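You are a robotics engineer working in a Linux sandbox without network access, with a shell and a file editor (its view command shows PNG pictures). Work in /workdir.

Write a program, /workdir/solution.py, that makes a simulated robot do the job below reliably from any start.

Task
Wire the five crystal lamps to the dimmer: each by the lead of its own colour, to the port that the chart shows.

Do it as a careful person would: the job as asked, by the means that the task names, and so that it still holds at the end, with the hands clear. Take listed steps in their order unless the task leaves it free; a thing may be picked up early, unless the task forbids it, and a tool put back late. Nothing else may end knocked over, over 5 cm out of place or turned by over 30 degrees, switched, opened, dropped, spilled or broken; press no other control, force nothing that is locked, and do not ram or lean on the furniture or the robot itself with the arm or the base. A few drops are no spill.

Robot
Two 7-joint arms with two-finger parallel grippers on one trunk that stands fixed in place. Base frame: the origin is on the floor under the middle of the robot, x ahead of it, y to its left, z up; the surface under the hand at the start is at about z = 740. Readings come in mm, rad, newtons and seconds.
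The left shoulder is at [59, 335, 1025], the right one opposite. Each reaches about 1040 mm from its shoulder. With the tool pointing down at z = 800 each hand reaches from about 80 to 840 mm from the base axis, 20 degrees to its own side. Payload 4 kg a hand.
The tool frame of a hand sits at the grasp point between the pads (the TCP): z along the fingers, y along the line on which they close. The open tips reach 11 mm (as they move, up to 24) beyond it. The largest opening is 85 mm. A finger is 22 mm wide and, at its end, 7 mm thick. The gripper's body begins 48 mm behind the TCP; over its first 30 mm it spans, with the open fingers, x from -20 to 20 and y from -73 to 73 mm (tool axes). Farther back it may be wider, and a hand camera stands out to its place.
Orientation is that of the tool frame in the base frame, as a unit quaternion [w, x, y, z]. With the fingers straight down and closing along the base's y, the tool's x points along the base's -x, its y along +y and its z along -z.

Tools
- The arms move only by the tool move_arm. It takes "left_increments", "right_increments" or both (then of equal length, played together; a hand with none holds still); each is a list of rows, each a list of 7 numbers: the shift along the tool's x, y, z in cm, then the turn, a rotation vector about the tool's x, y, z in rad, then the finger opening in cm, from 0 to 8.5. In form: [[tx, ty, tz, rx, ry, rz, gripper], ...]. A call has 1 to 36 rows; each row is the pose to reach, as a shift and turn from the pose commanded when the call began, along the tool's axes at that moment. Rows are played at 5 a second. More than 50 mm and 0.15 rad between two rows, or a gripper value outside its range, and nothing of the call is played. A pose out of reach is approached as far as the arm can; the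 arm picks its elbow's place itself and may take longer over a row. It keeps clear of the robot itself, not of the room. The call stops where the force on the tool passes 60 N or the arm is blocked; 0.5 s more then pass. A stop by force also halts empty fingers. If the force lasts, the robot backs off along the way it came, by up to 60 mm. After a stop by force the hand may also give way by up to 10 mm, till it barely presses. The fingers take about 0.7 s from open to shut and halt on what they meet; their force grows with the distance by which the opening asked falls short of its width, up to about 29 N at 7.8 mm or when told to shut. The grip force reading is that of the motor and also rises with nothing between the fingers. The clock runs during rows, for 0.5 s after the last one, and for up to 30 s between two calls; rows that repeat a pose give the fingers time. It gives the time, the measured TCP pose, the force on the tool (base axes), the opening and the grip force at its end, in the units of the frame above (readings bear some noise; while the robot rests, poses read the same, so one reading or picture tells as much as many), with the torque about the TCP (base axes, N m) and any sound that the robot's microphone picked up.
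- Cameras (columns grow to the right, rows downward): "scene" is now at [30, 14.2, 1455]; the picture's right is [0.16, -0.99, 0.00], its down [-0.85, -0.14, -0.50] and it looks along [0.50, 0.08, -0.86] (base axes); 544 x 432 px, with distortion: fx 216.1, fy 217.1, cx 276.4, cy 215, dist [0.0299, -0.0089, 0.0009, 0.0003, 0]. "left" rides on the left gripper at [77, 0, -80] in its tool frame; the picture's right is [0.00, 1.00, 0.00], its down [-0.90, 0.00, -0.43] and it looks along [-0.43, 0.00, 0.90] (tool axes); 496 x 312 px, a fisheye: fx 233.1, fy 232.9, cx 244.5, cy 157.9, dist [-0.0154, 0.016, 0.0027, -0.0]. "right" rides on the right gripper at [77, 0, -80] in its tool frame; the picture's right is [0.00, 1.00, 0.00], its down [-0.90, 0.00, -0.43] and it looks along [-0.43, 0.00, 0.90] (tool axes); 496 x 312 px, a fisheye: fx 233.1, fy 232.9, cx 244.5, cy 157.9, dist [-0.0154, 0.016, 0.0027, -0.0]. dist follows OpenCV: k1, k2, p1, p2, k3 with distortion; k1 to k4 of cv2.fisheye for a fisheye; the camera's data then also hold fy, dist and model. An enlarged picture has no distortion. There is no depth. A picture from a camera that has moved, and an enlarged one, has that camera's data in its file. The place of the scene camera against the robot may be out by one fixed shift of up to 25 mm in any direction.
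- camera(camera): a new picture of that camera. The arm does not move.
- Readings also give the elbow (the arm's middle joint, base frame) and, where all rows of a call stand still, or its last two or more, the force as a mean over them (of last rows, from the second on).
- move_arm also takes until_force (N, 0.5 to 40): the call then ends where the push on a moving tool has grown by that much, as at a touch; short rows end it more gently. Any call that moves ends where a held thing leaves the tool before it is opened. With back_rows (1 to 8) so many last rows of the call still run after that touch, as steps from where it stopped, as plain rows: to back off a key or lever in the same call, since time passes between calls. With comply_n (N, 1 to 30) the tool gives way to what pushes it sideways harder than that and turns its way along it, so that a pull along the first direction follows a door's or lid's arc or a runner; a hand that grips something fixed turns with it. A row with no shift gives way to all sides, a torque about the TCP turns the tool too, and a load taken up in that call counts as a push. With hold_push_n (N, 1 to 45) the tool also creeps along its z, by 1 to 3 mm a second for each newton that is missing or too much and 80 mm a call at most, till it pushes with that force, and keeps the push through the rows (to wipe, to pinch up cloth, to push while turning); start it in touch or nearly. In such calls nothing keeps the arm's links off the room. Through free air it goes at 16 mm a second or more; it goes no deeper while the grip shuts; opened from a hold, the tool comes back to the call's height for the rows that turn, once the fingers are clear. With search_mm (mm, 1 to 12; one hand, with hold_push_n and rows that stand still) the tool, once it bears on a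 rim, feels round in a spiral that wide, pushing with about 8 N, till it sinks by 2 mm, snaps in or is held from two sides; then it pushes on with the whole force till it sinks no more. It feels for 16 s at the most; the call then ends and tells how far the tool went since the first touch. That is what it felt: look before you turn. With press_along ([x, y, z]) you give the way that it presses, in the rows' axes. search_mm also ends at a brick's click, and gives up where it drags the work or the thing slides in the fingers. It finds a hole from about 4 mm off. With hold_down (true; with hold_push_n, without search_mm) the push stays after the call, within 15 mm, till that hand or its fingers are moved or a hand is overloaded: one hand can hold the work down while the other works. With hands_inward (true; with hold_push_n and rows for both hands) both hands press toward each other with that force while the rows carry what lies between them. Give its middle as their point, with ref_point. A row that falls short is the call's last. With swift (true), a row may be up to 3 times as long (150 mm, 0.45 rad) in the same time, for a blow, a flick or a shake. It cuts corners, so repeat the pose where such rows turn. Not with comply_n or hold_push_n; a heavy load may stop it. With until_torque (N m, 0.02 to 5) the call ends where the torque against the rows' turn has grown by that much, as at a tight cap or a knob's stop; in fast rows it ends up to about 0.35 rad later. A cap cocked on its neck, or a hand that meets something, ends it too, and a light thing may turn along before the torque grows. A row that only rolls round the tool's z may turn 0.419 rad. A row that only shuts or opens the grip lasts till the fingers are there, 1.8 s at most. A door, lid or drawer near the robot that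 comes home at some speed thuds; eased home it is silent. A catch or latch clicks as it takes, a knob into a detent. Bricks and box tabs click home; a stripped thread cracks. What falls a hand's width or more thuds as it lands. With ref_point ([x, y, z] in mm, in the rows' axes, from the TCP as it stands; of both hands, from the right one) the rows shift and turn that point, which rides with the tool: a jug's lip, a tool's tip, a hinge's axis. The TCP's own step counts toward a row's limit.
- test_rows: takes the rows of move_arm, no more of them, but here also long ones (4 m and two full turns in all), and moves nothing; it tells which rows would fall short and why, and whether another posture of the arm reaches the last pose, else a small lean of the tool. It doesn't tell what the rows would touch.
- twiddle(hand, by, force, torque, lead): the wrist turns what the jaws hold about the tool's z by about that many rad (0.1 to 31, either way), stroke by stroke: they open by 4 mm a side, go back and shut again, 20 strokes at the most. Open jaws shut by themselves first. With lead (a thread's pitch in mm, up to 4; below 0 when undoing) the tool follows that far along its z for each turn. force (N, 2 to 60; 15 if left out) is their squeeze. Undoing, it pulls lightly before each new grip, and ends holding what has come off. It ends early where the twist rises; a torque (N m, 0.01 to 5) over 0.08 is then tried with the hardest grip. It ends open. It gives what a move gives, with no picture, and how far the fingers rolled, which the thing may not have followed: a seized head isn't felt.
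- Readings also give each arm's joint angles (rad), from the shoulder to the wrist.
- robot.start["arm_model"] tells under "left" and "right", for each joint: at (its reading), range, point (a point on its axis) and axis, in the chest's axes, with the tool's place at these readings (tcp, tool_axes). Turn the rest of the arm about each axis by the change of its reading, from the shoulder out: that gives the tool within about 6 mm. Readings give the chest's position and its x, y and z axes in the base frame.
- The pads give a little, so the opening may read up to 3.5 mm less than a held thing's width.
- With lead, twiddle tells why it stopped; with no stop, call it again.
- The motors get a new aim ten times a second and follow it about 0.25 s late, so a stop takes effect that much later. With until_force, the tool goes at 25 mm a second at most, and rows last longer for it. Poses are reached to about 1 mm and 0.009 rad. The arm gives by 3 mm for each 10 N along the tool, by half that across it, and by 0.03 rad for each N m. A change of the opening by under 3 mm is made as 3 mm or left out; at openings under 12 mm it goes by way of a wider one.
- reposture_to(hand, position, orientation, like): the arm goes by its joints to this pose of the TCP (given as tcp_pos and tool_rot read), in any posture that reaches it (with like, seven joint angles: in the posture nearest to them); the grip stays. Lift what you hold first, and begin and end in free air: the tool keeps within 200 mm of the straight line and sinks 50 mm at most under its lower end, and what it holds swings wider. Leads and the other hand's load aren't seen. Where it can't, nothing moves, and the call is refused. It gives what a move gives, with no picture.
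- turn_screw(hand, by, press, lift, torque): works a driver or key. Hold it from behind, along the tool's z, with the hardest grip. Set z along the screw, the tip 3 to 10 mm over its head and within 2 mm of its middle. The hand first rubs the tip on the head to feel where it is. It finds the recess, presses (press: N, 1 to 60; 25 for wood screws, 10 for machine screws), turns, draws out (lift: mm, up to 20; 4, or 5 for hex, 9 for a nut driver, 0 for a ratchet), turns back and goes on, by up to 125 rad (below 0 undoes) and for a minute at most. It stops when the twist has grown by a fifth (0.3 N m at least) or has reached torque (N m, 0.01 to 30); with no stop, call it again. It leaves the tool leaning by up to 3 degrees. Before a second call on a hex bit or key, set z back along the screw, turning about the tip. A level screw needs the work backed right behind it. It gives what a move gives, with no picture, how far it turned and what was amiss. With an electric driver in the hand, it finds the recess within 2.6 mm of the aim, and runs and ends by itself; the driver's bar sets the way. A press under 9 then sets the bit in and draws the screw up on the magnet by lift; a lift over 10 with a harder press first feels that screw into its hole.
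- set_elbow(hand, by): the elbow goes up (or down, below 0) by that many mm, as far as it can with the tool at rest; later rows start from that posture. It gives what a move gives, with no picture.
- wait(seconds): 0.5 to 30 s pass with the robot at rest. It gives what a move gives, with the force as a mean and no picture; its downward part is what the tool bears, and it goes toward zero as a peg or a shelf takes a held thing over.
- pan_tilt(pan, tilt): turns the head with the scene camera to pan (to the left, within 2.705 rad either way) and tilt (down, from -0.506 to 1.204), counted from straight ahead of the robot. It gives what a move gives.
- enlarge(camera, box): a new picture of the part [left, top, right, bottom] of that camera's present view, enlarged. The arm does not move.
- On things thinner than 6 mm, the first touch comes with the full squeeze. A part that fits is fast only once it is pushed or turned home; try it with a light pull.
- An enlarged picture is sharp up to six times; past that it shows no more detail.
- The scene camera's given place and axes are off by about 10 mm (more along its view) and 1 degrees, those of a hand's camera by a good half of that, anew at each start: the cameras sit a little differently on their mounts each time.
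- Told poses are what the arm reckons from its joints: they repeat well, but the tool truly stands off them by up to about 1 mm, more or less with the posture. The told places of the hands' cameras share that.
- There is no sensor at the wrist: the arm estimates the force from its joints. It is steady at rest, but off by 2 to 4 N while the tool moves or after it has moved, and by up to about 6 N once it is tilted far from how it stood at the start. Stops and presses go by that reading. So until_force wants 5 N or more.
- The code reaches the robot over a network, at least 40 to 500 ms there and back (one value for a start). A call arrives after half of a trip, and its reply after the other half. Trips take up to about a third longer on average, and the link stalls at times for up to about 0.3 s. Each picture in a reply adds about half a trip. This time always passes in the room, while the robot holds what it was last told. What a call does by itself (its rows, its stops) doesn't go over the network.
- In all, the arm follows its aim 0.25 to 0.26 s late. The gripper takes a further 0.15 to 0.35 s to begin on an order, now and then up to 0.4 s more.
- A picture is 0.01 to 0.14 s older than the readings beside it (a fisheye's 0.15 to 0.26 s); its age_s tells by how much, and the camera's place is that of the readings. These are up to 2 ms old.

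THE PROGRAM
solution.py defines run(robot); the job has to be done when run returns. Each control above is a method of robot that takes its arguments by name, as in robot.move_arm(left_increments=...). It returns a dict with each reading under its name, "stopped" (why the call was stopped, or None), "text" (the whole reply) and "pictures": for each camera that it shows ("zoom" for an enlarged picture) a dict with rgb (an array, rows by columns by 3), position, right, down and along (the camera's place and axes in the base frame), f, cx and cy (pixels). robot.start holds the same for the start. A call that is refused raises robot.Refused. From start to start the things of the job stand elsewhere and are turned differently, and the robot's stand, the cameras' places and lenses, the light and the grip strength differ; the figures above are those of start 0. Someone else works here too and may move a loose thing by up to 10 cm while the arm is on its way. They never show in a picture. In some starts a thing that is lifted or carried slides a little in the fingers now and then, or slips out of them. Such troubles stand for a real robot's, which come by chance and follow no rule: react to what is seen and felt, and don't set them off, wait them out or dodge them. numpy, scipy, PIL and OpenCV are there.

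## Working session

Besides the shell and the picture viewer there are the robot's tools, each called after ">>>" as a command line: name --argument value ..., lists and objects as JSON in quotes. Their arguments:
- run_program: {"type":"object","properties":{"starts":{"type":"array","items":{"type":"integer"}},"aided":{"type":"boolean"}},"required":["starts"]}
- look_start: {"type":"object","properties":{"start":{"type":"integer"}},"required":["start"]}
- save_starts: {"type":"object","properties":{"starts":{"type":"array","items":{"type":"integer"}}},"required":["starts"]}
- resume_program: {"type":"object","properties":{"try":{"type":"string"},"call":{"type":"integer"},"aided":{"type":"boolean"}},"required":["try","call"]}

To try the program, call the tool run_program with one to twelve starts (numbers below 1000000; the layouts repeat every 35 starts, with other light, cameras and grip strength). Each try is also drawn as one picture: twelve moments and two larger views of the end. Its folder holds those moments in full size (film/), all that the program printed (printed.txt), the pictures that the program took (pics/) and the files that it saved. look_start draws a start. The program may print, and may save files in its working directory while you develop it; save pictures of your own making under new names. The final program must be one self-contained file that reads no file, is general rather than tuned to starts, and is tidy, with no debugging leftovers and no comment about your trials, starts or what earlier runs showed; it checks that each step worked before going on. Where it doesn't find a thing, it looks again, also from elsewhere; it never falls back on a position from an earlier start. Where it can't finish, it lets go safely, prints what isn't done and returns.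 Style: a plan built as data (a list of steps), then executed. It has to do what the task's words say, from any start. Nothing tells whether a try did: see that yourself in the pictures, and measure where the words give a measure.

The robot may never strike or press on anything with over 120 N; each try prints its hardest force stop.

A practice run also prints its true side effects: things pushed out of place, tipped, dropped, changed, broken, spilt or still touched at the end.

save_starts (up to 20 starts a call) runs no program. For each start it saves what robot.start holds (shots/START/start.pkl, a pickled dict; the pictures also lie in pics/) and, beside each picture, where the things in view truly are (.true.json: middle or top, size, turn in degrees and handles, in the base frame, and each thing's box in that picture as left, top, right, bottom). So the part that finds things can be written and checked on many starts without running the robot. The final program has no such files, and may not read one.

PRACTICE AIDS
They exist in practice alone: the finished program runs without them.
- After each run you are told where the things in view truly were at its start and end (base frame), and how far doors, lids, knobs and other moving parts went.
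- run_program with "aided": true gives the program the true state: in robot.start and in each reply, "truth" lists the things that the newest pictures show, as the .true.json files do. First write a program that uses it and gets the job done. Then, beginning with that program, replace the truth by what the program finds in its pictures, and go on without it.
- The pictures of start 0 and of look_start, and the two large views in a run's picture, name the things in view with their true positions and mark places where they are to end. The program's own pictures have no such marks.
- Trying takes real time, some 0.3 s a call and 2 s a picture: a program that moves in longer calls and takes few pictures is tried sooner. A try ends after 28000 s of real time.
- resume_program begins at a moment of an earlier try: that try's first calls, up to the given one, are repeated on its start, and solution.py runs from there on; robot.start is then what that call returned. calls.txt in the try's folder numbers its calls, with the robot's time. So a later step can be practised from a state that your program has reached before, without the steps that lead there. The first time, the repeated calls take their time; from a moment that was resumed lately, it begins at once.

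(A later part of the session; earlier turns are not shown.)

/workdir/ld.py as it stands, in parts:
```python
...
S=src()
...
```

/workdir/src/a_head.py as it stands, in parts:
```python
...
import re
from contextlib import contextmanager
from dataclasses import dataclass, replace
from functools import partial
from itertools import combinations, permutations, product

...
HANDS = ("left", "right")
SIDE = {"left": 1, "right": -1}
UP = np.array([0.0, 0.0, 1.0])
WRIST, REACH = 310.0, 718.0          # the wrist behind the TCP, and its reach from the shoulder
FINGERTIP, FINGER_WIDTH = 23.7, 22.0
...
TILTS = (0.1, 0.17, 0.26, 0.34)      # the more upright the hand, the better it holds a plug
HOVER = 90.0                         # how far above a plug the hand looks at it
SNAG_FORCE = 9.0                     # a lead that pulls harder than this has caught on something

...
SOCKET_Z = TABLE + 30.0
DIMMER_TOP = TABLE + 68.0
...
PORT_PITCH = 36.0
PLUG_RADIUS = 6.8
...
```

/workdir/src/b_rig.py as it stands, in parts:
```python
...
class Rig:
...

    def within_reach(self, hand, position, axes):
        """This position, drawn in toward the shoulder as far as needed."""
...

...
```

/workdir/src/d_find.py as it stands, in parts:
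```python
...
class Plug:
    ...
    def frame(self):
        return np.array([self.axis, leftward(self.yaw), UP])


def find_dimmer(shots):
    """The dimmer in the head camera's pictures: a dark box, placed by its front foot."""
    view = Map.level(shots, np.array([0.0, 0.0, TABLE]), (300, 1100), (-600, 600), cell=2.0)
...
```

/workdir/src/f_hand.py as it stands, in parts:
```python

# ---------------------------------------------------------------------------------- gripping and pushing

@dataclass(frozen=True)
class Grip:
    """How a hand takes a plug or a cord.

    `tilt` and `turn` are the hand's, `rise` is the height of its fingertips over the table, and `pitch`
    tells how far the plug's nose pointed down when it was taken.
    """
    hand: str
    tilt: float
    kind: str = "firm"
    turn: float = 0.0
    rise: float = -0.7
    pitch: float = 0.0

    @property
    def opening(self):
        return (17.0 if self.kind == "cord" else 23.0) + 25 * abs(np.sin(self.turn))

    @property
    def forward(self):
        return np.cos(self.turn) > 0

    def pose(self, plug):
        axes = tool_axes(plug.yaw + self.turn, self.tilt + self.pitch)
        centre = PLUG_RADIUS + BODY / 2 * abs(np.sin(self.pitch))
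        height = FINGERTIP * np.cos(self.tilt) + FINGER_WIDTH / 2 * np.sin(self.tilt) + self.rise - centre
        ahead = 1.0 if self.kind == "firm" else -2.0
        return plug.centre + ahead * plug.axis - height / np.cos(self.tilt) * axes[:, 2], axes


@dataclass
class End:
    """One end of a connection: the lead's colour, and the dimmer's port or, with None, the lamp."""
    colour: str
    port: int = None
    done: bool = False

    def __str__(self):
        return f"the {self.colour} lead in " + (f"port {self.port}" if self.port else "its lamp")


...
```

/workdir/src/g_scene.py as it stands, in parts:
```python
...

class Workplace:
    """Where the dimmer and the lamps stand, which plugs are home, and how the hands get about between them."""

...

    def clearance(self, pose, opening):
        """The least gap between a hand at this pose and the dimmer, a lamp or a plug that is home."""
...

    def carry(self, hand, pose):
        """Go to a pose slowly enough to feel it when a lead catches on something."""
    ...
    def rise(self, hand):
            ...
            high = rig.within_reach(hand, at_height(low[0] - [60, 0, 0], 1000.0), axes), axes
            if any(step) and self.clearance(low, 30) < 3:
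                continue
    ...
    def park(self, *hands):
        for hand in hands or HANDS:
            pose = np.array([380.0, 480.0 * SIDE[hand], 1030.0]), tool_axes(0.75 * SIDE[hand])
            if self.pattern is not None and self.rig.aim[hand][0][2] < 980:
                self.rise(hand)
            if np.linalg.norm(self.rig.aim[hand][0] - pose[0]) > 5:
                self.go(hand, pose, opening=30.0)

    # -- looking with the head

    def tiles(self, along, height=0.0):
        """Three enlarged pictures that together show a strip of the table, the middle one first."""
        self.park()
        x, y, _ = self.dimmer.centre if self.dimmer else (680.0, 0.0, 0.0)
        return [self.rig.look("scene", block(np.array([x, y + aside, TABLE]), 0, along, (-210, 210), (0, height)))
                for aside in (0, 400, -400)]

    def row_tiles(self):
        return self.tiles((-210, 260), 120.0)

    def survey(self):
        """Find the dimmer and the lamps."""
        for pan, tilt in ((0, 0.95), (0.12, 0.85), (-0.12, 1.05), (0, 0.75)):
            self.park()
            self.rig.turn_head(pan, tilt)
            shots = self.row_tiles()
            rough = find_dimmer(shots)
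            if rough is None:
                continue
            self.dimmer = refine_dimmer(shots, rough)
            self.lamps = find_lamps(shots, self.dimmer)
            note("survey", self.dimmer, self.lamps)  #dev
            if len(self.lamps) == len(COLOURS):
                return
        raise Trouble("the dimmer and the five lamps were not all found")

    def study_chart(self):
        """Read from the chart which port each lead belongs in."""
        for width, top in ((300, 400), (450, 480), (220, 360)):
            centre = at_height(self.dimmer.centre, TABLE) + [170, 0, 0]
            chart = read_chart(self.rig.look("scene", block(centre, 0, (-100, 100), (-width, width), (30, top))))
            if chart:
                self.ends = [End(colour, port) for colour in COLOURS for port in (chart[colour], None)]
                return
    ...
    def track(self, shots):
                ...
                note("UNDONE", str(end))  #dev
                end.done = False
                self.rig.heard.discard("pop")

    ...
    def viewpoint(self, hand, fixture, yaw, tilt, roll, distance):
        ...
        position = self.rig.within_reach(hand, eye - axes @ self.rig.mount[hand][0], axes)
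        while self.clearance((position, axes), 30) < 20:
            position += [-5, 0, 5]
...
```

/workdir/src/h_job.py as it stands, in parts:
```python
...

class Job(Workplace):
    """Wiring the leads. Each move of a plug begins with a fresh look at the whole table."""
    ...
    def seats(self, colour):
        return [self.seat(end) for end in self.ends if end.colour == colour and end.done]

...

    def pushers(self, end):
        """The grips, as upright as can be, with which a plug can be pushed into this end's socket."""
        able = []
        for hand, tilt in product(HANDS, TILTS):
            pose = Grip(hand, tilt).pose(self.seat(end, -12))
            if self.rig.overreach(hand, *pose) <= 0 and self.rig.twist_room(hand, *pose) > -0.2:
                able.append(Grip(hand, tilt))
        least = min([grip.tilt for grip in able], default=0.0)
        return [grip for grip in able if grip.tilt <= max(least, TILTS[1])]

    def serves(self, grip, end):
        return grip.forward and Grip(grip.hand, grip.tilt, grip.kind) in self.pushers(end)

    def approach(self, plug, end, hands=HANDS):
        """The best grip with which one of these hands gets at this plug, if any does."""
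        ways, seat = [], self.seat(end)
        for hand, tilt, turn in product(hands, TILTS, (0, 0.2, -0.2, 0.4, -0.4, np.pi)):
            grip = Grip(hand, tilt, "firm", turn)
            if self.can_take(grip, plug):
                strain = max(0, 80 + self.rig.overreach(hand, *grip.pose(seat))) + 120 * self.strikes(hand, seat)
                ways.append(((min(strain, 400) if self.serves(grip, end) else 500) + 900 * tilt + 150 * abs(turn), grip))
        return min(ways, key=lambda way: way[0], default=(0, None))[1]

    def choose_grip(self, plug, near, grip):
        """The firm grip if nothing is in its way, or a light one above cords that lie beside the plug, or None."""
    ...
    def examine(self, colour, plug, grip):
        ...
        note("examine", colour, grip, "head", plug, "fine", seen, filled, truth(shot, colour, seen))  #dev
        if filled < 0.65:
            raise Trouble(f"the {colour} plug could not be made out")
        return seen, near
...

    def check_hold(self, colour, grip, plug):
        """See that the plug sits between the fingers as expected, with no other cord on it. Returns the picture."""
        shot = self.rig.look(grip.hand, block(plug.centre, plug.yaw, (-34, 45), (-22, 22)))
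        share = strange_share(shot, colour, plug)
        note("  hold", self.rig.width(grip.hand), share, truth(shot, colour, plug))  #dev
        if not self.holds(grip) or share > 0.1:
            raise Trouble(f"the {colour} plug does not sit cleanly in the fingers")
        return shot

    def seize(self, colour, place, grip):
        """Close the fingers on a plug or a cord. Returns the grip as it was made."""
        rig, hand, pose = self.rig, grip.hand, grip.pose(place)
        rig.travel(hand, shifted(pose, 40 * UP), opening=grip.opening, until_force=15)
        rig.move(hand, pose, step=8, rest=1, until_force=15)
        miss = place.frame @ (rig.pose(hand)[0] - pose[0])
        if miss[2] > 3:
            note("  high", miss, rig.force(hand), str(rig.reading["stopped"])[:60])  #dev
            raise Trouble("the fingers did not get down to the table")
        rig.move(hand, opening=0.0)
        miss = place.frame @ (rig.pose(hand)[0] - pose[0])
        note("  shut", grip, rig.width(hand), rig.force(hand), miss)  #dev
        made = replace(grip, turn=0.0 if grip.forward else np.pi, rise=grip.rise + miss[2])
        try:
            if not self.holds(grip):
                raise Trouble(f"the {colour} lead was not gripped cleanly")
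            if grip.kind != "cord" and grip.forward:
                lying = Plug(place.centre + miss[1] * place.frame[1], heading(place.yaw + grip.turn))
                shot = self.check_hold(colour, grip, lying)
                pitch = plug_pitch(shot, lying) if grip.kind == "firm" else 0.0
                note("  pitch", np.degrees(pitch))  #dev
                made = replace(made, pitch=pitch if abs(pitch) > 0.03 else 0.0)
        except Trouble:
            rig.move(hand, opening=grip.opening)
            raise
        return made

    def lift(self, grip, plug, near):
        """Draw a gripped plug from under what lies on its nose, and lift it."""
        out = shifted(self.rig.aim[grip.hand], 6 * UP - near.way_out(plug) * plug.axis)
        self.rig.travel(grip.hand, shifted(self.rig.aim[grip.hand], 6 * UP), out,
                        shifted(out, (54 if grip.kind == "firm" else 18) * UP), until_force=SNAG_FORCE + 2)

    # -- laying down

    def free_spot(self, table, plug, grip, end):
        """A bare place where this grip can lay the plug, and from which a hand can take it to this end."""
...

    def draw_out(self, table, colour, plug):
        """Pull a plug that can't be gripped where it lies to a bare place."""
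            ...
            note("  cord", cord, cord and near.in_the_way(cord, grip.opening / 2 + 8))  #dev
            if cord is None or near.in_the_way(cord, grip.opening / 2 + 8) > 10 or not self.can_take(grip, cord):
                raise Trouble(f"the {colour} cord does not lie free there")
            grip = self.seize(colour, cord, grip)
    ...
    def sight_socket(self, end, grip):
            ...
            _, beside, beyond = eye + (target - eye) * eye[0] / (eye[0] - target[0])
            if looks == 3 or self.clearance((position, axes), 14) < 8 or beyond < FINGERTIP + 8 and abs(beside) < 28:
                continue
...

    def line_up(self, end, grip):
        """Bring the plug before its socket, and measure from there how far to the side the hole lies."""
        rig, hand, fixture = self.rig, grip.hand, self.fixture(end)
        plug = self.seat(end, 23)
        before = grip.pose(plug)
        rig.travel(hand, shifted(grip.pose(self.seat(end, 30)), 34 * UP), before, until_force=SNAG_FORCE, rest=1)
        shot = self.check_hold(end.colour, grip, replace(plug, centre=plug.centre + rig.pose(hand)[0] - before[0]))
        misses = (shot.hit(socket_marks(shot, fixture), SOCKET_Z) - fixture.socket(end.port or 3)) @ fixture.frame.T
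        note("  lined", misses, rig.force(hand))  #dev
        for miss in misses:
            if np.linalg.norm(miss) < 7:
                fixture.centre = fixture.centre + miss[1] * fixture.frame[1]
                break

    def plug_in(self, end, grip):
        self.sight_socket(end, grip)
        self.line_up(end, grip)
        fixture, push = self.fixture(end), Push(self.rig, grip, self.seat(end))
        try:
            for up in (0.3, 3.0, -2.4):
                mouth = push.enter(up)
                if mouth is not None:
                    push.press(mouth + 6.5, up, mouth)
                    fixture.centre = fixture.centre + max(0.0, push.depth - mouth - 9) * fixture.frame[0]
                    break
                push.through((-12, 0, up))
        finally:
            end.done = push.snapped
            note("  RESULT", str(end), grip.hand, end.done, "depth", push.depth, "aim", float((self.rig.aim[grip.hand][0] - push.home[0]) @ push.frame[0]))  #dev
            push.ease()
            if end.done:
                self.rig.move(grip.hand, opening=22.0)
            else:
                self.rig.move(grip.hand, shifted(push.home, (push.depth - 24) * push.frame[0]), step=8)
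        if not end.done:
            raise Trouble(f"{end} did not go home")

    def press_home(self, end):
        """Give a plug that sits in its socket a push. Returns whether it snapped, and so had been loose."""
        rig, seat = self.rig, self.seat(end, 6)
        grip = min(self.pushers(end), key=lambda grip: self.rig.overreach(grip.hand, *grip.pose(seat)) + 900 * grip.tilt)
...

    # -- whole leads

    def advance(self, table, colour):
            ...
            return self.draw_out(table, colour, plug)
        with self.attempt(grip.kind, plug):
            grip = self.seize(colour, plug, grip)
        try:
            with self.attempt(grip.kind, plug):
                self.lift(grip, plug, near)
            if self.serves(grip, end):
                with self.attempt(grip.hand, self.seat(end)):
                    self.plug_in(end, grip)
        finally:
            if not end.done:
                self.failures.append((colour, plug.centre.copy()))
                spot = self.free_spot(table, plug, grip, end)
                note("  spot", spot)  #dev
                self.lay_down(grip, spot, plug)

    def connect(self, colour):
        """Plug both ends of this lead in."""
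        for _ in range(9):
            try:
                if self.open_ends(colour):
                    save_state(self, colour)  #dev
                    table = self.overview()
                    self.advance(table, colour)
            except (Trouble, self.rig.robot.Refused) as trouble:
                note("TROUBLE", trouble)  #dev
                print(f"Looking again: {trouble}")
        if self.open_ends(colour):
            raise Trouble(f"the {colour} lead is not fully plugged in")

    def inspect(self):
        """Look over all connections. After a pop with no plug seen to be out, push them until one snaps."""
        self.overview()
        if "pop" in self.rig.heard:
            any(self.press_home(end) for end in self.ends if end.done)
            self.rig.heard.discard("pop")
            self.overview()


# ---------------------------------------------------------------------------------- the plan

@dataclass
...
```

```bash
cd /workdir && python3 - <<'E'
def sub(path, *pairs):
    s=open(path).read()
    for a,b in pairs:
        assert s.count(a)==1,(path,a,s.count(a))
        s=s.replace(a,b)
    open(path,'w').write(s)
def cut(path,a,b,new):
    s=open(path).read(); i=s.index(a); j=s.index(b,i) if b else len(s); open(path,'w').write(s[:i]+new+s[j:])

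sub('src/a_head.py',("from contextlib import contextmanager","from contextlib import contextmanager, suppress"),
 ('SIDE = {"left": 1, "right": -1}\n','SIDE = {"left": 1, "right": -1}\nOTHER = {"left": "right", "right": "left"}\n'))

sub('src/b_rig.py',('''    def within_reach(self''','''    def reaches(self, hand, pose, twist=0.0):
        return self.overreach(hand, *pose) <= 0 and self.twist_room(hand, *pose) > twist

    def balls(self, hand, poses, opening):
        """Centres and radii of balls that enclose the hand, its camera and its forearm at all these poses."""
        half, centres = opening / 2, []
        balls = np.array([(0, s * (half + y), z, r) for s in (1, -1) for y, z, r in ((2, 12, 11), (9, -15, 14))]
                         + [(0, s * (0.4 * half + 30), -45, 22) for s in (1, -1)]
                         + [(77, 0, -90, 28), (0, 0, -85, 42), (0, 0, -130, 46), (0, 0, -190, 52),
                            (0, 0, -250, 56), (0, 0, -WRIST, 58)])
        for position, axes in poses:
            points = position + balls[:, :3] @ axes.T
            forearm = self.shoulder[hand] + 400 * UP - points[-1]
            centres += [points, points[-1] + np.outer((70, 140), forearm / np.linalg.norm(forearm))]
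        return np.concatenate(centres), np.tile(np.r_[balls[:, 3], 50, 50], len(poses))

    def within_reach(self'''))

cut('src/f_hand.py','@dataclass(frozen=True)',None,'''@dataclass(frozen=True)
class Grip:
    """How a hand takes a plug or a cord: firmly, lightly with its very tips, or by the cord.

    `tilt` and `turn` are the hand's, `rise` is the height of its fingertips over the table, `pitch` tells
    how far the plug's nose pointed down when it was taken, and `roll` turns the hand about the plug's axis.
    """
    hand: str
    tilt: float
    kind: str = "firm"
    turn: float = 0.0
    rise: float = -0.7
    pitch: float = 0.0
    roll: float = 0.0

    @property
    def opening(self):
        return (17.0 if self.kind == "cord" else 23.0) + 25 * abs(np.sin(self.turn))

    @property
    def forward(self):
        return np.cos(self.turn) > 0

    def pose(self, plug):
        axes = tool_axes(plug.yaw + self.turn, self.tilt + self.pitch, self.roll)
        centre = PLUG_RADIUS + BODY / 2 * abs(np.sin(self.pitch))
        height = FINGERTIP * np.cos(self.tilt) + FINGER_WIDTH / 2 * np.sin(self.tilt) + self.rise - centre
        ahead = 1.0 if self.kind == "firm" else -2.0
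        return plug.centre + ahead * plug.axis - height / np.cos(self.tilt) * axes[:, 2], axes

    def held(self, position, axes):
        """The plug that this grip holds when the hand is at this pose."""
        plug = Plug(np.zeros(3), heading(np.arctan2(-axes[0, 1], axes[1, 1]) - self.turn))
        return replace(plug, centre=position - self.pose(plug)[0])


@dataclass
class End:
    """One end of a connection: the lead's colour, and the dimmer's port or, with None, the lamp."""
    colour: str
    port: int = None
    plugged: bool = False            # the plug sits in the socket
    home: bool = False               # and it was heard to snap

    def __str__(self):
        return f"the {self.colour} lead in " + (f"port {self.port}" if self.port else "its lamp")


class Push:
    """Moves of a hand with a plug in the axes of a socket: ahead, left and up from where the plug is at `seat`.

    The arm gives by about 0.6 mm for each newton, so how far it lags behind its aim tells how hard it pushes.
    """

    def __init__(self, rig, grip, seat):
        self.rig, self.hand, self.frame = rig, grip.hand, seat.frame
        self.origin, self.nose = grip.pose(seat), seat.centre + SEATED * seat.axis
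        self.unloaded = self.frame @ rig.force(self.hand)

    @property
    def snapped(self):
        return "snap" in self.rig.heard

    @property
    def place(self):
        return self.frame @ (self.rig.pose(self.hand)[0] - self.origin[0])

    @property
    def depth(self):
        return float(self.place[0])

    @property
    def load(self):
        return self.frame @ self.rig.force(self.hand) - self.unloaded

    def through(self, *points, nod=0.0):
        turn = Rotation.from_rotvec(nod * self.frame[1]).as_matrix()
        origin = self.nose + turn @ (self.origin[0] - self.nose), turn @ self.origin[1]
        reply = self.rig.move(self.hand, *[shifted(origin, np.array(point) @ self.frame) for point in points])
        note("   to", np.array(points[-1], float), self.place, self.load, "SNAP" * self.snapped)  #dev
        if reply["stopped"]:
            raise Trouble(f"the push was stopped: {reply['stopped']}")

    def touch(self, up):
        """Creep ahead until the pin bears lightly. Returns the depth at which it does."""
        self.through((-17, 0, up), (-13, 0, up))
        self.unloaded = self.frame @ self.rig.force(self.hand)
        for aim in np.arange(-8.0, 7.0, 1.5):
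            self.through((aim, 0, up))
            if self.snapped or aim - self.depth > 2.0:
                return self.depth
        raise Trouble("the pin met nothing")

    def enter(self, up):
        """Circle the pin under a light push. Returns the depth of the socket's mouth if the pin sinks in."""
        mouth = self.touch(up)
        if not self.snapped:
            spiral = np.column_stack([np.linspace(2.5, 6.5, 16), np.tile(circle(4.5, 8), (2, 1))])
            self.through(*spiral + [mouth, 0, up + 0.5], (mouth + 6.5, 0, up + 0.3))
        return mouth if self.snapped or self.depth > mouth + 1.0 else None

    def press(self, aim, up, bearing, thrust):
        """Push with up to 16 N step by step, then thrust: under a slow, hard push a plug creeps in the fingers.

        Bearing down with up to `bearing` N keeps a lamp, which no hand holds, from sliding.
        """
        left, bear, deepest = 0.0, 0.0, self.depth + 8
        while not self.snapped and aim - self.depth < 9 and self.depth < deepest:
            back, aside, lift = self.load
            bear = np.clip(0.9 * (-back - 4), 0, bearing)
            aim, left, up = aim + 1.3, left + 0.5 * aside, up - np.clip(0.7 * (bear - lift), -2, 3)
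            self.through((aim, left, up), nod=0.0025 * bear)
        if thrust and not self.snapped:
            self.through((aim + thrust, left, up - 0.15 * bear), nod=0.0025 * bear)
        self.ease()

    def ease(self):
        """Take the load off the plug."""
        self.rig.move(self.hand, shifted(self.rig.pose(self.hand), -self.frame[0]), rest=1)

    def sticks(self):
        """Whether the plug resists a light pull."""
        place = self.place
        self.through(place - [6.5, 0, 0])
        stuck = place[0] - self.depth < 2.5
        self.through(place if stuck else place - [20, 0, 0])
        return stuck
''')

p='src/g_scene.py'
cut(p,'    def clearance(self','    def carry(self','''    def clearance(self, hand, poses, opening, skip=None, beside=()):
        """The least gap between a hand at these poses and the dimmer, the lamps and the plugs in them.

        `skip` is a fixture to leave out, and `beside` are poses of the other hand to keep clear of as well.
        """
        centres, radii = self.rig.balls(hand, poses, opening)
        balls = [(self.seat(end, back).centre, PLUG_RADIUS) for end in self.ends for back in (-5, 10, 22)
                 if end.plugged and self.fixture(end) is not skip]
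        balls += zip(*self.rig.balls(OTHER[hand], beside, 22)) if beside else []
        gaps = [fixture.distance(centres) for fixture in self.fixtures if fixture is not skip]
        gaps += [np.linalg.norm(centres - centre, axis=1) - radius for centre, radius in balls]
        return min([(gap - radii).min() for gap in gaps], default=100.0)

    def can_take(self, grip, plug, heights=(0.0, HOVER)):
        """Whether the arm reaches this grip's pose at these heights, with its wrist in range and the hand clear."""
        poses = [shifted(grip.pose(plug), height * UP) for height in heights]
        return (all(self.rig.reaches(grip.hand, pose) for pose in poses)
                and self.clearance(grip.hand, poses, grip.opening) > 1)

    def route(self, hand, pose, opening):
        """The shortest way to a pose that keeps clear of things, or else the clearest; and its least gap."""
        rig, start = self.rig, self.rig.aim[hand]
        gap = partial(self.clearance, hand, opening=opening, beside=[rig.aim[OTHER[hand]]])
        needed, best = min(15, gap([start, pose]) - 1), (-np.inf, None)
        detours = [(-back, 0, 0) for back in (0, 30, 60, 100, 150, 200)] + [(0, 0, 70), (0, 0, 140), (-60, 0, 140)]
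        detours += [(-40, 60 * SIDE[hand], up) for up in (40, 140)]
        for pair in sorted(product(detours, repeat=2), key=lambda pair: np.abs(pair).sum(0) @ [1, 2, 2]):
            way = [shifted(end, detour) for end, detour in zip((start, pose), pair) if any(detour)]
            way = [(rig.within_reach(hand, *corner), corner[1]) for corner in way] + [pose]
            best = max(best, (gap(between(start, way, 15)), way), key=lambda option: option[0])
            if best[0] > needed:
                break
        return best[1], best[0]

    def go(self, hand, pose, opening=None, **options):
        way, gap = self.route(hand, pose, max(self.rig.width(hand), opening or 0))
        if gap < 3: note("  TIGHT", hand, gap, len(way))  #dev
        self.rig.travel(hand, *way, opening=opening, **options)

''')
sub(p,("self.clearance(low, 30) < 3","self.clearance(hand, [low], 30) < 3"),
 ("self.clearance((position, axes), 30) < 20","self.clearance(hand, [(position, axes)], 30) < 20"),
 ('''            pose = np.array([380.0, 480.0 * SIDE[hand], 1030.0]), tool_axes(0.75 * SIDE[hand])
            if self.pattern is not None and self.rig.aim[hand][0][2] < 980:
                self.rise(hand)
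            if np.linalg.norm(self.rig.aim[hand][0] - pose[0]) > 5:
                self.go(hand, pose, opening=30.0)
''','''            if self.pattern is not None and self.rig.aim[hand][0][2] < 980:
                self.rise(hand)
            if np.linalg.norm(self.rig.aim[hand][0] - resting(hand)[0]) > 5:
                self.go(hand, resting(hand), opening=30.0)

    # -- holding the dimmer

    def holding_pose(self, hand, port, beside):
        """Where this hand best presses on the dimmer's top: near the push, clear of the lamps and the other hand."""
        options = []
        for ahead, aside, twist, tilt, lean in product((35, 55, 75), range(0, 121, 30), (0, 0.4, 0.8),
                                                       (0.15, 0.3, 0.45), (0, 0.2, 0.4)):
            left = np.clip((3 - port) * PORT_PITCH + SIDE[hand] * aside, -80, 80)
            spot = at_height(self.dimmer.centre + [ahead, left, 0] @ self.dimmer.frame, DIMMER_TOP)
            x, y, _ = spot - self.rig.shoulder[hand]
            axes = tool_axes(np.arctan2(y, x) + SIDE[hand] * twist, tilt, -SIDE[hand] * lean)
            pose = spot - FINGERTIP * axes[:, 2] + abs(axes[2, :2]) @ [FINGER_WIDTH / 2, 7] * UP, axes
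            poses = [pose, shifted(pose, 25 * UP)]
            if self.rig.reaches(hand, poses[1]):
                gap = self.clearance(hand, poses, 0, self.dimmer, beside)
                cost = abs(left - (3 - port) * PORT_PITCH) + 100 * np.hypot(tilt, lean) + 20 * twist
                options += [(cost + 4 * max(0, 25 - gap), pose, (gap, ahead, left, twist, tilt, lean))] if gap > 10 else []
        note("  holder", hand, port, min(options, key=lambda option: option[0], default=(0, None, None))[::2])  #dev
        return min(options, key=lambda option: option[0], default=(0, None))[1]

    @contextmanager
    def steadied(self, end, grip):
        """While the block runs, the free hand presses the dimmer onto the table. Yields whether it does."""
        rig, hand, held = self.rig, OTHER[grip.hand], False
        pose = end.port and self.holding_pose(hand, end.port, [rig.aim[grip.hand], grip.pose(self.seat(end, -5))])
        if not pose or self.route(hand, shifted(pose, 25 * UP), 30)[1] < 5:
            yield False
            return
        try:
            with suppress(Trouble):
                self.go(hand, shifted(pose, 25 * UP), opening=0.0, rest=1)
                rig.move(hand, shifted(pose, -12 * UP), step=10, until_force=8)
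                note("  touched", rig.pose(hand)[0] - pose[0], rig.force(hand))  #dev
                if rig.reading["stopped"] and abs(rig.pose(hand)[0][2] - pose[0][2]) < 6:
                    rig.move(hand, shifted(rig.aim[hand], -11 * UP), step=3, rest=1)
                    held = rig.force(hand)[2] > 12
            note("  HELD", held, rig.pose(hand)[0] - pose[0], rig.force(hand))  #dev
            yield held
        finally:
            position, axes = rig.pose(hand)
            rig.move(hand, (at_height(position, max(position[2], pose[0][2] + 25)), axes))
            self.go(hand, resting(hand), opening=0.0)
'''),
 ('''class Workplace:''','''def resting(hand):
    """The pose in which a hand is out of the head camera's view."""
    return np.array([380.0, 480.0 * SIDE[hand], 1030.0]), tool_axes(0.75 * SIDE[hand])


class Workplace:'''),
 ('''                end.done = False
''','''                end.plugged = end.home = False
'''))
s=open(p).read().replace("end.done","end.plugged"); open(p,'w').write(s)

p='src/h_job.py'
s=open(p).read().replace("end.done","end.plugged"); open(p,'w').write(s)
cut(p,'    def pushers(self','    def choose_grip','''    def pushers(self, end):
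        """The best grips to push a plug into this end's socket: in reach, upright, and clear of its neighbours."""
        costs = {}
        for hand, tilt, roll in product(HANDS, TILTS, (0, 0.2, -0.2, 0.4, -0.4, 0.6, -0.6)):
            grip = Grip(hand, tilt, roll=roll)
            poses = [grip.pose(self.seat(end, back)) for back in (-12, 10, 30)]
            if self.rig.reaches(hand, poses[0], -0.2):
                gap = self.clearance(hand, poses + [shifted(poses[-1], 34 * UP)], 22, self.fixture(end))
                costs[grip] = 900 * tilt + 400 * abs(roll) + 15 * max(0, 12 - gap)
        return sorted((grip for grip in costs if costs[grip] < min(costs.values()) + 70), key=costs.get)

    def approach(self, plug, end, hands=HANDS):
        """The best grip with which one of these hands gets at this plug, if any does."""
        ways, seat, pushers = [], self.seat(end), self.pushers(end)
        for hand, tilt, turn in product(hands, TILTS, (0, 0.2, -0.2, 0.4, -0.4, np.pi)):
            grip = Grip(hand, tilt, "firm", turn)
            if self.can_take(grip, plug):
                strain = max(0, 80 + self.rig.overreach(hand, *grip.pose(seat))) + 120 * self.strikes(hand, seat)
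                cost = min(strain, 400) if grip.among(pushers) else 900
                ways.append((cost + 900 * tilt + 150 * abs(turn), grip))
        return min(ways, key=lambda way: way[0], default=(0, None))[1]

''')
sub('src/f_hand.py',('''    def held(self''','''    def among(self, pushers):
        """This grip, rolled like the first of these that has its hand and tilt; None if there is none."""
        return next((replace(self, roll=other.roll) for other in pushers
                     if self.forward and (other.hand, other.tilt) == (self.hand, self.tilt)), None)

    def held(self'''))
sub(p,("        if filled < 0.65:\n",'        if filled < max(0.45, 0.65 - 0.1 * self.strikes("look", plug)):\n'))
cut(p,'    def check_hold','    # -- laying down','''    def check_hold(self, colour, grip, plug):
        """See that the plug is between the fingers, with no other cord on it. Returns the picture and its offsets."""
        shot = self.rig.look(grip.hand, block(plug.centre, plug.yaw, (-40, 45), (-22, 22)))
        shift, pitch = plug_offsets(shot, colour, plug)
        share = min(strange_share(shot, colour, place) for place in (plug, plug.advanced(shift)))
        note("  hold", self.rig.width(grip.hand), share, shift, np.degrees(pitch), truth(shot, colour, plug))  #dev
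        if not self.holds(grip) or share > 0.1:
            raise Trouble(f"the {colour} plug does not sit cleanly in the fingers")
        return shot, shift, pitch

    def grasp(self, colour, place, grip, again=True):
        """Shut the open fingers on a plug or a cord; anew, if a plug proves to be off their middle.

        Returns the grip as it was made, and where the plug is.
        """
        rig, hand, pose = self.rig, grip.hand, grip.pose(place)
        rig.move(hand, pose, step=8, rest=1, until_force=15)
        if rig.pose(hand)[0][2] - pose[0][2] > 3:
            note("  high", rig.pose(hand)[0] - pose[0], rig.force(hand), str(rig.reading["stopped"])[:60])  #dev
            raise Trouble("the fingers did not get down to the table")
        rig.move(hand, opening=0.0)
        miss = place.frame @ (rig.pose(hand)[0] - pose[0])
        note("  shut", grip, rig.width(hand), rig.force(hand), miss)  #dev
        made, shift = replace(grip, turn=0.0 if grip.forward else np.pi, rise=grip.rise + miss[2]), 0.0
        try:
            if not self.holds(grip):
                raise Trouble(f"the {colour} lead was not gripped cleanly")
            if grip.kind != "cord" and grip.forward:
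                place = Plug(place.centre + miss[1] * place.frame[1], heading(place.yaw + grip.turn))
                _, shift, pitch = self.check_hold(colour, grip, place)
                made = replace(made, pitch=pitch if grip.kind == "firm" and abs(pitch) > 0.03 else 0.0)
        except Trouble:
            rig.move(hand, opening=grip.opening)
            raise
        if again and grip.kind == "firm" and abs(shift - 0.5) > 3:
            rig.move(hand, opening=CAGE)
            return self.grasp(colour, place.advanced(shift), replace(grip, turn=0.0), False)
        return made, place

    def seize(self, colour, place, grip):
        """Come down from above on a plug or a cord and grasp it. Returns the grip as it was made."""
        self.rig.travel(grip.hand, shifted(grip.pose(place), 40 * UP), opening=grip.opening, until_force=15)
        return self.grasp(colour, place, grip)[0]

    def lift(self, grip, way_out=(0, 0, 0)):
        """Draw a gripped plug from under what lies on its nose, and lift it."""
        up = shifted(self.rig.aim[grip.hand], 6 * UP)
        out = shifted(up, way_out)
        self.rig.travel(grip.hand, up, out, shifted(out, (54 if grip.kind == "firm" else 18) * UP),
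                        until_force=SNAG_FORCE + 2)

''')
sub('src/d_find.py',('''        return np.array([self.axis, leftward(self.yaw), UP])
''','''        return np.array([self.axis, leftward(self.yaw), UP])

    def advanced(self, distance):
        return Plug(self.centre + distance * self.axis, self.axis)
'''))
sub('src/a_head.py',("SNAG_FORCE =","CAGE = 19.0                          # an opening that frees a plug, but does not let it roll away\nSNAG_FORCE ="))
cut(p,'    def free_spot','    def draw_out','''    def free_spot(self, table, plug, grip, end, takers):
        """A bare place where this grip can lay the plug, and where one of the takers can get at it."""
        own = table.mask[end.colour] & (np.linalg.norm(table.view.points - plug.centre, axis=-1) > 110)
        room, seat, options = table.room(table.others(end.colour) | own), self.seat(end), []
        centres = at_height(self.dimmer.centre, PLUG_Z) + list(product(range(-230, -39, 12), range(-480, 481, 12), [0]))
        effort = ((0.5 if grip.kind == "firm" else 0.8) * np.linalg.norm(centres - plug.centre, axis=1)
                  + 0.25 * np.linalg.norm(centres - seat.centre, axis=1) + np.maximum(0, (plug.centre - centres) @ plug.axis))
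        for home in self.seats(end.colour):
            effort += 3 * np.maximum(0, np.linalg.norm(centres - home.centre, axis=1) - 0.7 * LEAD)
        for what, point in self.failures:
            effort += 150 * (what == end.colour) * (np.linalg.norm(centres - point, axis=1) < 45)
        for yaw in np.unique(np.round(np.r_[-0.4, 0, 0.4, wrap(plug.yaw + np.array([-1.2, -0.6, 0, 0.6, 1.2]))], 1)):
            gaps = table.view.at(room, centres[:, None] + np.outer((-35, -20, -5, 10, 22), heading(yaw))).min(1)
            costs = (effort + 4 * np.maximum(0, 36 - gaps) + 25 * np.maximum(0, 24 - gaps)
                     + 50 * abs(yaw) + 30 * abs(wrap(yaw - plug.yaw)))
            options += [(cost, Plug(centre, heading(yaw))) for cost, centre in zip(costs, centres) if cost < 900]
        spots = [spot for _, spot in sorted(options, key=lambda option: option[0])]
        for wanted in (takers, []):
            for spot in spots:
                near = [replace(spot, centre=spot.centre + [14, y, 0]) for y in (-15, 15)]
                if self.can_take(grip, spot, (0, 60)) and (not wanted or any(
                        all(self.can_take(replace(taker, roll=0.0), place) for place in near) for taker in wanted)):
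                    return spot
        return plug

    def lay_down(self, grip, *spots, opening=24.0):
        """Put what the hand holds down at the first of these spots that its lead lets it get to, or else where it is."""
        rig, hand, grip = self.rig, grip.hand, replace(grip, pitch=0.0)
        for pose in map(grip.pose, spots):
            far = flat_distance(rig.aim[hand][0], pose[0]) > 110 or rig.aim[hand][0][2] > 810
            try:
                if rig.width(hand) > 1:
                    self.carry(hand, shifted(pose, (60 if far and grip.kind != "cord" else 24) * UP))
                break
            except Trouble as trouble:
                note("  lay_down", trouble, rig.force(hand))  #dev
        if rig.width(hand) > 1:
            position = rig.aim[hand][0]
            below = grip.pose(grip.held(*rig.aim[hand]))
            below = at_height(below[0], pose[0][2] + 1.5), below[1]
            while self.clearance(hand, [below], grip.opening) < 0:
                below = shifted(below, [-10, 0, 0])
            rig.move(hand, (at_height(below[0], position[2]), below[1]), below, until_force=SNAG_FORCE)
        rig.move(hand, opening=opening)

    def retake(self, colour, grip, *spots):
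        """Set the plug down between the barely opened fingers, and lift it with a new, firm grip. Returns that grip."""
        if not self.holds(grip):
            raise Trouble(f"the {colour} plug has slipped out")
        self.lay_down(grip, *spots, opening=CAGE)
        plug = replace(grip, pitch=0.0).held(*self.rig.pose(grip.hand))
        if plug.centre[2] > PLUG_Z + 8:
            raise Trouble(f"the {colour} plug could not be set down")
        grip, _ = self.grasp(colour, replace(plug, centre=at_height(plug.centre, PLUG_Z)), Grip(grip.hand, grip.tilt))
        self.lift(grip)
        return grip

    # -- freeing a plug

    def pulls(self, table, colour, plug):
        """Ways to draw a plug to a bare place by its cord: (cost, grip, place on the cord, where to pull that)."""
        cord = table.trail(colour, plug.centre + 14 * plug.axis)
        others, homes = table.others(colour), self.seats(colour)
        apart, room, inland = table.distance(others), table.room(others), table.room(False)
        yaws = np.arange(20) * np.pi / 10
        for length in range(48, len(cord) - 15, 12):
            tangent = cord[length - 12] - cord[length + 12]
            place = Plug(cord[length], tangent / np.linalg.norm(tangent))
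            gap = table.view.at(apart, cord[length - 15:length + 16]).min()
            grips = [Grip(hand, tilt, "cord", turn) for turn, tilt, hand in product((0, np.pi), TILTS, HANDS)]
            grips = list(islice((grip for grip in grips if self.can_take(grip, place)), 3))
            if gap < 7 or not grips or any(flat_distance(place.centre, home.centre) < 90 for home in homes):
                continue
            for draw, points in dragged(cord[length::-12], yaws):
                axes = (points[-1] - points[-4]) / np.linalg.norm(points[-1] - points[-4], axis=1, keepdims=True)
                spots = points[-1] - 15 * axes
                space = np.min([table.view.at(room, spots + ahead * axes) for ahead in (-25, 0, 20)], 0)
                costs = (0.3 * length + 0.4 * draw + 15 * max(0, 22 - gap) + 300 * self.strikes("cord", place)
                         + 10 * np.maximum(0, 30 - space) + 40 * np.arccos(np.clip(axes[:, 0], -1, 1))
                         + 12 * np.maximum(0, 50 - np.linalg.norm(spots - plug.centre, axis=1))
                         + 200 * (table.view.at(inland, points[0]) < 5))
                for home in homes:
                    slack = max(LEAD - length - 80, flat_distance(place.centre, home.centre))
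                    costs[np.linalg.norm(points[0] - home.centre, axis=1) > slack] = np.inf
                for k in np.argsort(costs)[:3]:
                    turn = np.clip(wrap(yaws[k] + np.pi - place.yaw), -0.6, 0.6)
                    goal = Plug(points[0, k].copy(), heading(place.yaw + turn))
                    yield from [(costs[k] + 10 * n, grip, place, goal) for n, grip in enumerate(grips) if costs[k] < np.inf]

''')
sub('src/a_head.py',("import combinations, permutations","import combinations, islice, permutations"))
sub(p,('''class Job(Workplace):''','''def dragged(cord, yaws):
    """A cord on the table, drawn by its first point toward each of these headings: how far, and where it lies."""
    links = np.linalg.norm(np.diff(cord, axis=0), axis=1)
    points = np.repeat(cord[:, None], len(yaws), 1)
    for draw in range(10, 221, 10):
        points[0] += [10 * heading(yaw) for yaw in yaws]
        for k, link in enumerate(links):
            step = points[k + 1] - points[k]
            points[k + 1] = points[k] + step * link / np.maximum(link, np.linalg.norm(step, axis=1, keepdims=True))
        if draw >= 50 and draw % 20:
            yield draw, points


class Job(Workplace):'''),
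("""            if cord is None or near.in_the_way(cord, grip.opening / 2 + 8) > 10 or not self.can_take(grip, cord):
""","""            if (cord is None or not self.can_take(grip, cord)
                    or near.in_the_way(cord, grip.opening / 2 + 8) > 12 * self.strikes("pull", plug)):
"""),
("self.clearance((position, axes), 14) < 8 or beyond","self.clearance(hand, [(position, axes)], 14) < 8 or beyond"))
cut(p,'    def line_up','    # -- whole leads','''    def line_up(self, end, grip):
        """With the plug just before its socket, measure once more how far to the side the hole lies."""
        fixture = self.fixture(end)
        shot, *_ = self.check_hold(end.colour, grip, grip.held(*self.rig.pose(grip.hand)))
        misses = (shot.hit(socket_marks(shot, fixture), SOCKET_Z) - fixture.socket(end.port or 3)) @ fixture.frame.T
        note("  lined", misses, self.rig.force(grip.hand))  #dev
        for miss in misses:
            if np.linalg.norm(miss) < 7:
                fixture.centre = fixture.centre + miss[1] * fixture.frame[1]
                break

    def push_again(self, end, grip, plug, held, thrusts):
        """Grasp a plug that sits in its socket and push it, once for each thrust, until it snaps."""
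        self.rig.heard.discard("snap")
        for thrust in thrusts:
            self.rig.move(grip.hand, opening=CAGE)
            _, plug = self.grasp(end.colour, plug, grip)
            push = Push(self.rig, grip, plug)
            push.press(0.0, 0.0, 2.0 if held else BEARING, thrust)
            note("  AGAIN", str(end), push.snapped, push.depth)  #dev
            plug = plug.advanced(push.depth)
            self.fixture(end).centre += max(0.0, (plug.centre - self.seat(end).centre) @ plug.axis - 2) * plug.axis
            if push.snapped:
                end.home = True
                break

    def plug_in(self, end, grip):
        """Feel the pin into its socket and push it home. The hand lets go if the plug stays in."""
        rig, hand, fixture = self.rig, grip.hand, self.fixture(end)
        self.sight_socket(end, grip)
        self.go(hand, shifted(grip.pose(self.seat(end, 30)), 34 * UP), until_force=SNAG_FORCE)
        rig.travel(hand, grip.pose(self.seat(end, 23)), until_force=SNAG_FORCE, rest=1)
        with self.steadied(end, grip) as held:
            self.line_up(end, grip)
            push = Push(rig, grip, self.seat(end))
            rig.heard.discard("snap")
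            try:
                for up in (0.3, 3.0, -2.4):
                    mouth = push.enter(up)
                    if mouth is not None:
                        push.press(mouth + 6.5, up, 2.0 if held else BEARING, 10.0)
                        end.plugged = push.snapped or push.sticks()
                        break
                note("  RESULT", str(end), grip.hand, push.snapped, "depth", push.depth, "stuck", end.plugged, "roll", grip.roll)  #dev
                if end.plugged and not push.snapped:
                    self.push_again(end, grip, self.seat(end, 2 - push.depth), held, (12.0, 14.0, 16.0))
                elif end.plugged and not held:
                    fixture.centre = fixture.centre + max(0.0, push.depth - 3) * fixture.frame[0]
            finally:
                end.home = push.snapped
                end.plugged |= end.home
                if end.plugged:
                    rig.move(hand, opening=22.0)
                else:
                    push.through((min(-23, push.depth), 0, 0))

    def press_home(self, end, thrust):
        """Go back to a plug that sits in its socket and push it. Returns whether it snapped."""
        rig, seat, grip = self.rig, self.seat(end, 4), self.pushers(end)[0]
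        self.park(OTHER[grip.hand])
        self.go(grip.hand, shifted(grip.pose(seat), 50 * UP - 10 * seat.axis), opening=22.0)
        rig.travel(grip.hand, shifted(grip.pose(seat), 25 * UP), grip.pose(seat), until_force=SNAG_FORCE)
        with self.steadied(end, grip) as held:
            try:
                self.push_again(end, grip, seat, held, [thrust])
            finally:
                rig.move(grip.hand, opening=22.0)
        self.rise(grip.hand)
        note("PRESSED", str(end), "snap" in rig.heard)  #dev
        return "snap" in rig.heard

''')
sub('src/a_head.py',("SNAG_FORCE =","BEARING = 6.5                        # bearing down harder than this tips a plug in the fingers\nSNAG_FORCE ="))
cut(p,'''        with self.attempt(grip.kind, plug):
            grip = self.seize''','    def connect','''        with self.attempt(grip.kind, plug):
            grip = self.seize(colour, plug, grip)
        self.deliver(table, plug, end, grip, -near.way_out(plug) * plug.axis)

    def deliver(self, table, plug, end, grip, way_out):
        """Take a gripped plug to its socket if this hand can push it in there, or else to where another can take it."""
        pushers = self.pushers(end)
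        self.failures += [(end.colour, plug.centre), (grip.kind, plug.centre)]
        try:
            self.lift(grip, way_out)
            for again in range(3 if grip.among(pushers) else 0):
                if again or grip.kind == "light":
                    spot = self.free_spot(table, plug, grip, end, [])
                    note("  retake", spot)  #dev
                    self.failures.append((end.colour, spot.centre))
                    grip = self.retake(end.colour, grip, spot, plug)
                self.failures.append((grip.hand, self.seat(end).centre))
                self.plug_in(end, grip.among(pushers))
                if end.plugged:
                    break
        finally:
            if self.rig.opening[grip.hand] == 0:
                spot = self.free_spot(table, plug, grip, end, pushers)
                note("  spot", spot)  #dev
                self.lay_down(grip, spot, plug)

''')
sub(p,("for _ in range(9):","for _ in range(14):"))
cut(p,'    def inspect','\n\n# ------','''    def inspect(self):
        """Look over all connections, and push the plugs that may not be home: after a pop, it may be any."""
        self.overview()
        for end in self.ends:
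            if end.plugged and not end.home:
                self.press_home(end, 14.0)
        if "pop" in self.rig.heard:
            any(self.press_home(end, 0.0) for end in self.ends if end.plugged)
            self.rig.heard.discard("pop")
            self.overview()
''')
sub(p,("for end in job.ends if not end.plugged]","for end in job.ends if not end.home]"))
E
./build.sh && cat > t13.py <<'E'
from ld import *
import re,sys,time
st=pickle.load(open('shots/0/start.pkl','rb'))
class R: start=st
notes=[]; S.note=lambda *a: notes.append(a)
for f in sorted(glob.glob('runs/033*/log.txt')+glob.glob('runs/031_start5/log.txt')):
    txt=open(f).read(); job=S.Job(R)
    fx=lambda m,d=False: S.Fixture(np.array([float(m[0]),float(m[1]),770.]),np.radians(float(m[2])),d)
    P=r'\((-?[\d.]+),(-?[\d.]+),770.0\|(-?[\d.]+)\)'
    job.dimmer=fx(re.findall(r'cal right.*'+P,txt)[0],True)
    job.lamps={m[0]:fx(m[1:]) for m in re.findall(r'(\w+):'+P,re.findall(r' head \[.*',txt)[0])}
    print(f[5:15],job.dimmer.centre[:2].round(),round(np.degrees(job.dimmer.yaw)),' '.join(c[0]+':'+'/'.join(f"{g.hand[0]}{g.tilt}"+(f"r{g.roll}" if g.roll else "") for g in job.pushers(S.End(c)) if g.tilt!=0.17 or g.roll or 1)[:22] for c in job.lamps))
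    out=[]; t=time.time()
    for port in S.PORTS:
        e=S.End('blue',port)
        for h in S.HANDS:
            g=next((g for g in job.pushers(e) if g.hand==h),None)
            if not g: continue
            job.rig.aim={h:g.pose(job.seat(e,23)),S.OTHER[h]:S.resting(S.OTHER[h])}
            pose=job.holding_pose(S.OTHER[h],port,[job.rig.aim[h],g.pose(job.seat(e,-5))])
            c,i=notes[-1][3]
            out.append(f"{port}{h[0]}:"+(f"{abs(i[2]-(3-port)*36):.0f}g{i[0]:.0f}w{job.route(S.OTHER[h],S.shifted(pose,25*S.UP),30)[1]:.0f}" if pose else '-'))
    print('    ',' '.join(out),round(time.time()-t))
E
python3 t13.py
```

```text
1911 solution.py
031_start5 [654.  36.] 1 p:r0.1/r0.17 o:l0.1/l0.17 b:r0.1/r0.17 w:l0.1/l0.17 g:r0.1/r0.17
     1l:30g22w23 1r:- 2l:0g13w23 2r:- 3l:30g11w17 3r:30g13w17 4l:- 4r:30g28w19 5l:- 5r:30g18w25 2
033_start0 [606.  39.] -8 p:l0.1/r0.1/l0.17/r0.17 o:l0.1/l0.17 b:r0.1/r0.17 w:l0.1/l0.17 g:r0.1/r0.1r0.2/r0.17
     1l:30g25w23 1r:- 2l:0g23w16 2r:- 3l:0g14w15 3r:60g28w25 4l:44g16w20 4r:30g26w17 5l:- 5r:30g28w22 2
033_start1 [711.  32.] -10 p:r0.1/r0.17 o:l0.17 b:r0.1/r0.17 w:l0.1/l0.17 g:r0.1/r0.17
     1l:120g21w21 1r:- 2l:60g22w17 3l:80g24w21 3r:- 4l:44g15w18 4r:30g14w15 5l:- 5r:60g22w20 1
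033_start2 [669.  84.] 14 p:r0.1/r0.17 o:l0.1/l0.17 b:r0.1/r0.17 w:l0.1/l0.17 g:r0.1/r0.17
     1l:60g29w24 2l:90g22w20 2r:44g14w15 3l:60g12w16 3r:0g18w16 4l:- 4r:0g23w22 5l:- 5r:30g29w22 1
033_start3 [602. -73.] 15 p:r0.1r-0.2/l0.17r-0.2/r o:l0.1/l0.17 b:r0.1/r0.17 w:l0.1/r0.1/l0.17/r0.17 g:r0.1/r0.1r0.2
     1l:60g23w16 1r:- 2l:60g26w22 2r:0g14w22 3l:60g14w10 3r:0g24w22 4l:- 4r:30g31w22 5l:- 5r:0g19w16 2
033_start4 [606. -21.] -11 p:r0.1/r0.17 o:l0.1r-0.2/l0.1/l0.17r- b:r0.1/r0.17 w:l0.1/l0.17 g:r0.1/r0.17
     1l:0g24w16 1r:- 2l:0g23w16 2r:44g13w17 3l:0g13w22 3r:30g25w17 4l:- 4r:30g27w20 5l:- 5r:30g28w22 2
033_start6 [620. -23.] 1 p:r0.1/r0.17 o:l0.1/l0.17 b:r0.1/r0.17 w:l0.1/l0.17/r0.17 g:r0.1/r0.17
     1l:30g28w17 1r:- 2l:30g18w18 2r:- 3l:30g14w21 3r:0g17w21 4l:- 4r:30g29w17 5l:- 5r:30g18w19 2
033_start7 [706. -25.] -3 p:r0.1/r0.17 o:l0.1r-0.6 b:r0.1/r0.17 w:l0.1/l0.17 g:r0.1/r0.17
     1l:60g24w24 1r:- 2l:30g18w15 2r:- 3l:80g19w19 3r:30g20w16 4l:- 4r:60g24w16 5r:60g23w22 1
033_start8 [610. -20.] 0 p:r0.1/r0.17 o:l0.1/l0.17 b:r0.1/r0.17 w:l0.1/l0.17/r0.17 g:r0.1/r0.17
     1l:0g19w22 1r:- 2l:30g28w20 2r:0g11w15 3l:30g16w16 3r:0g15w20 4l:- 4r:0g19w22 5l:- 5r:30g29w22 2
```

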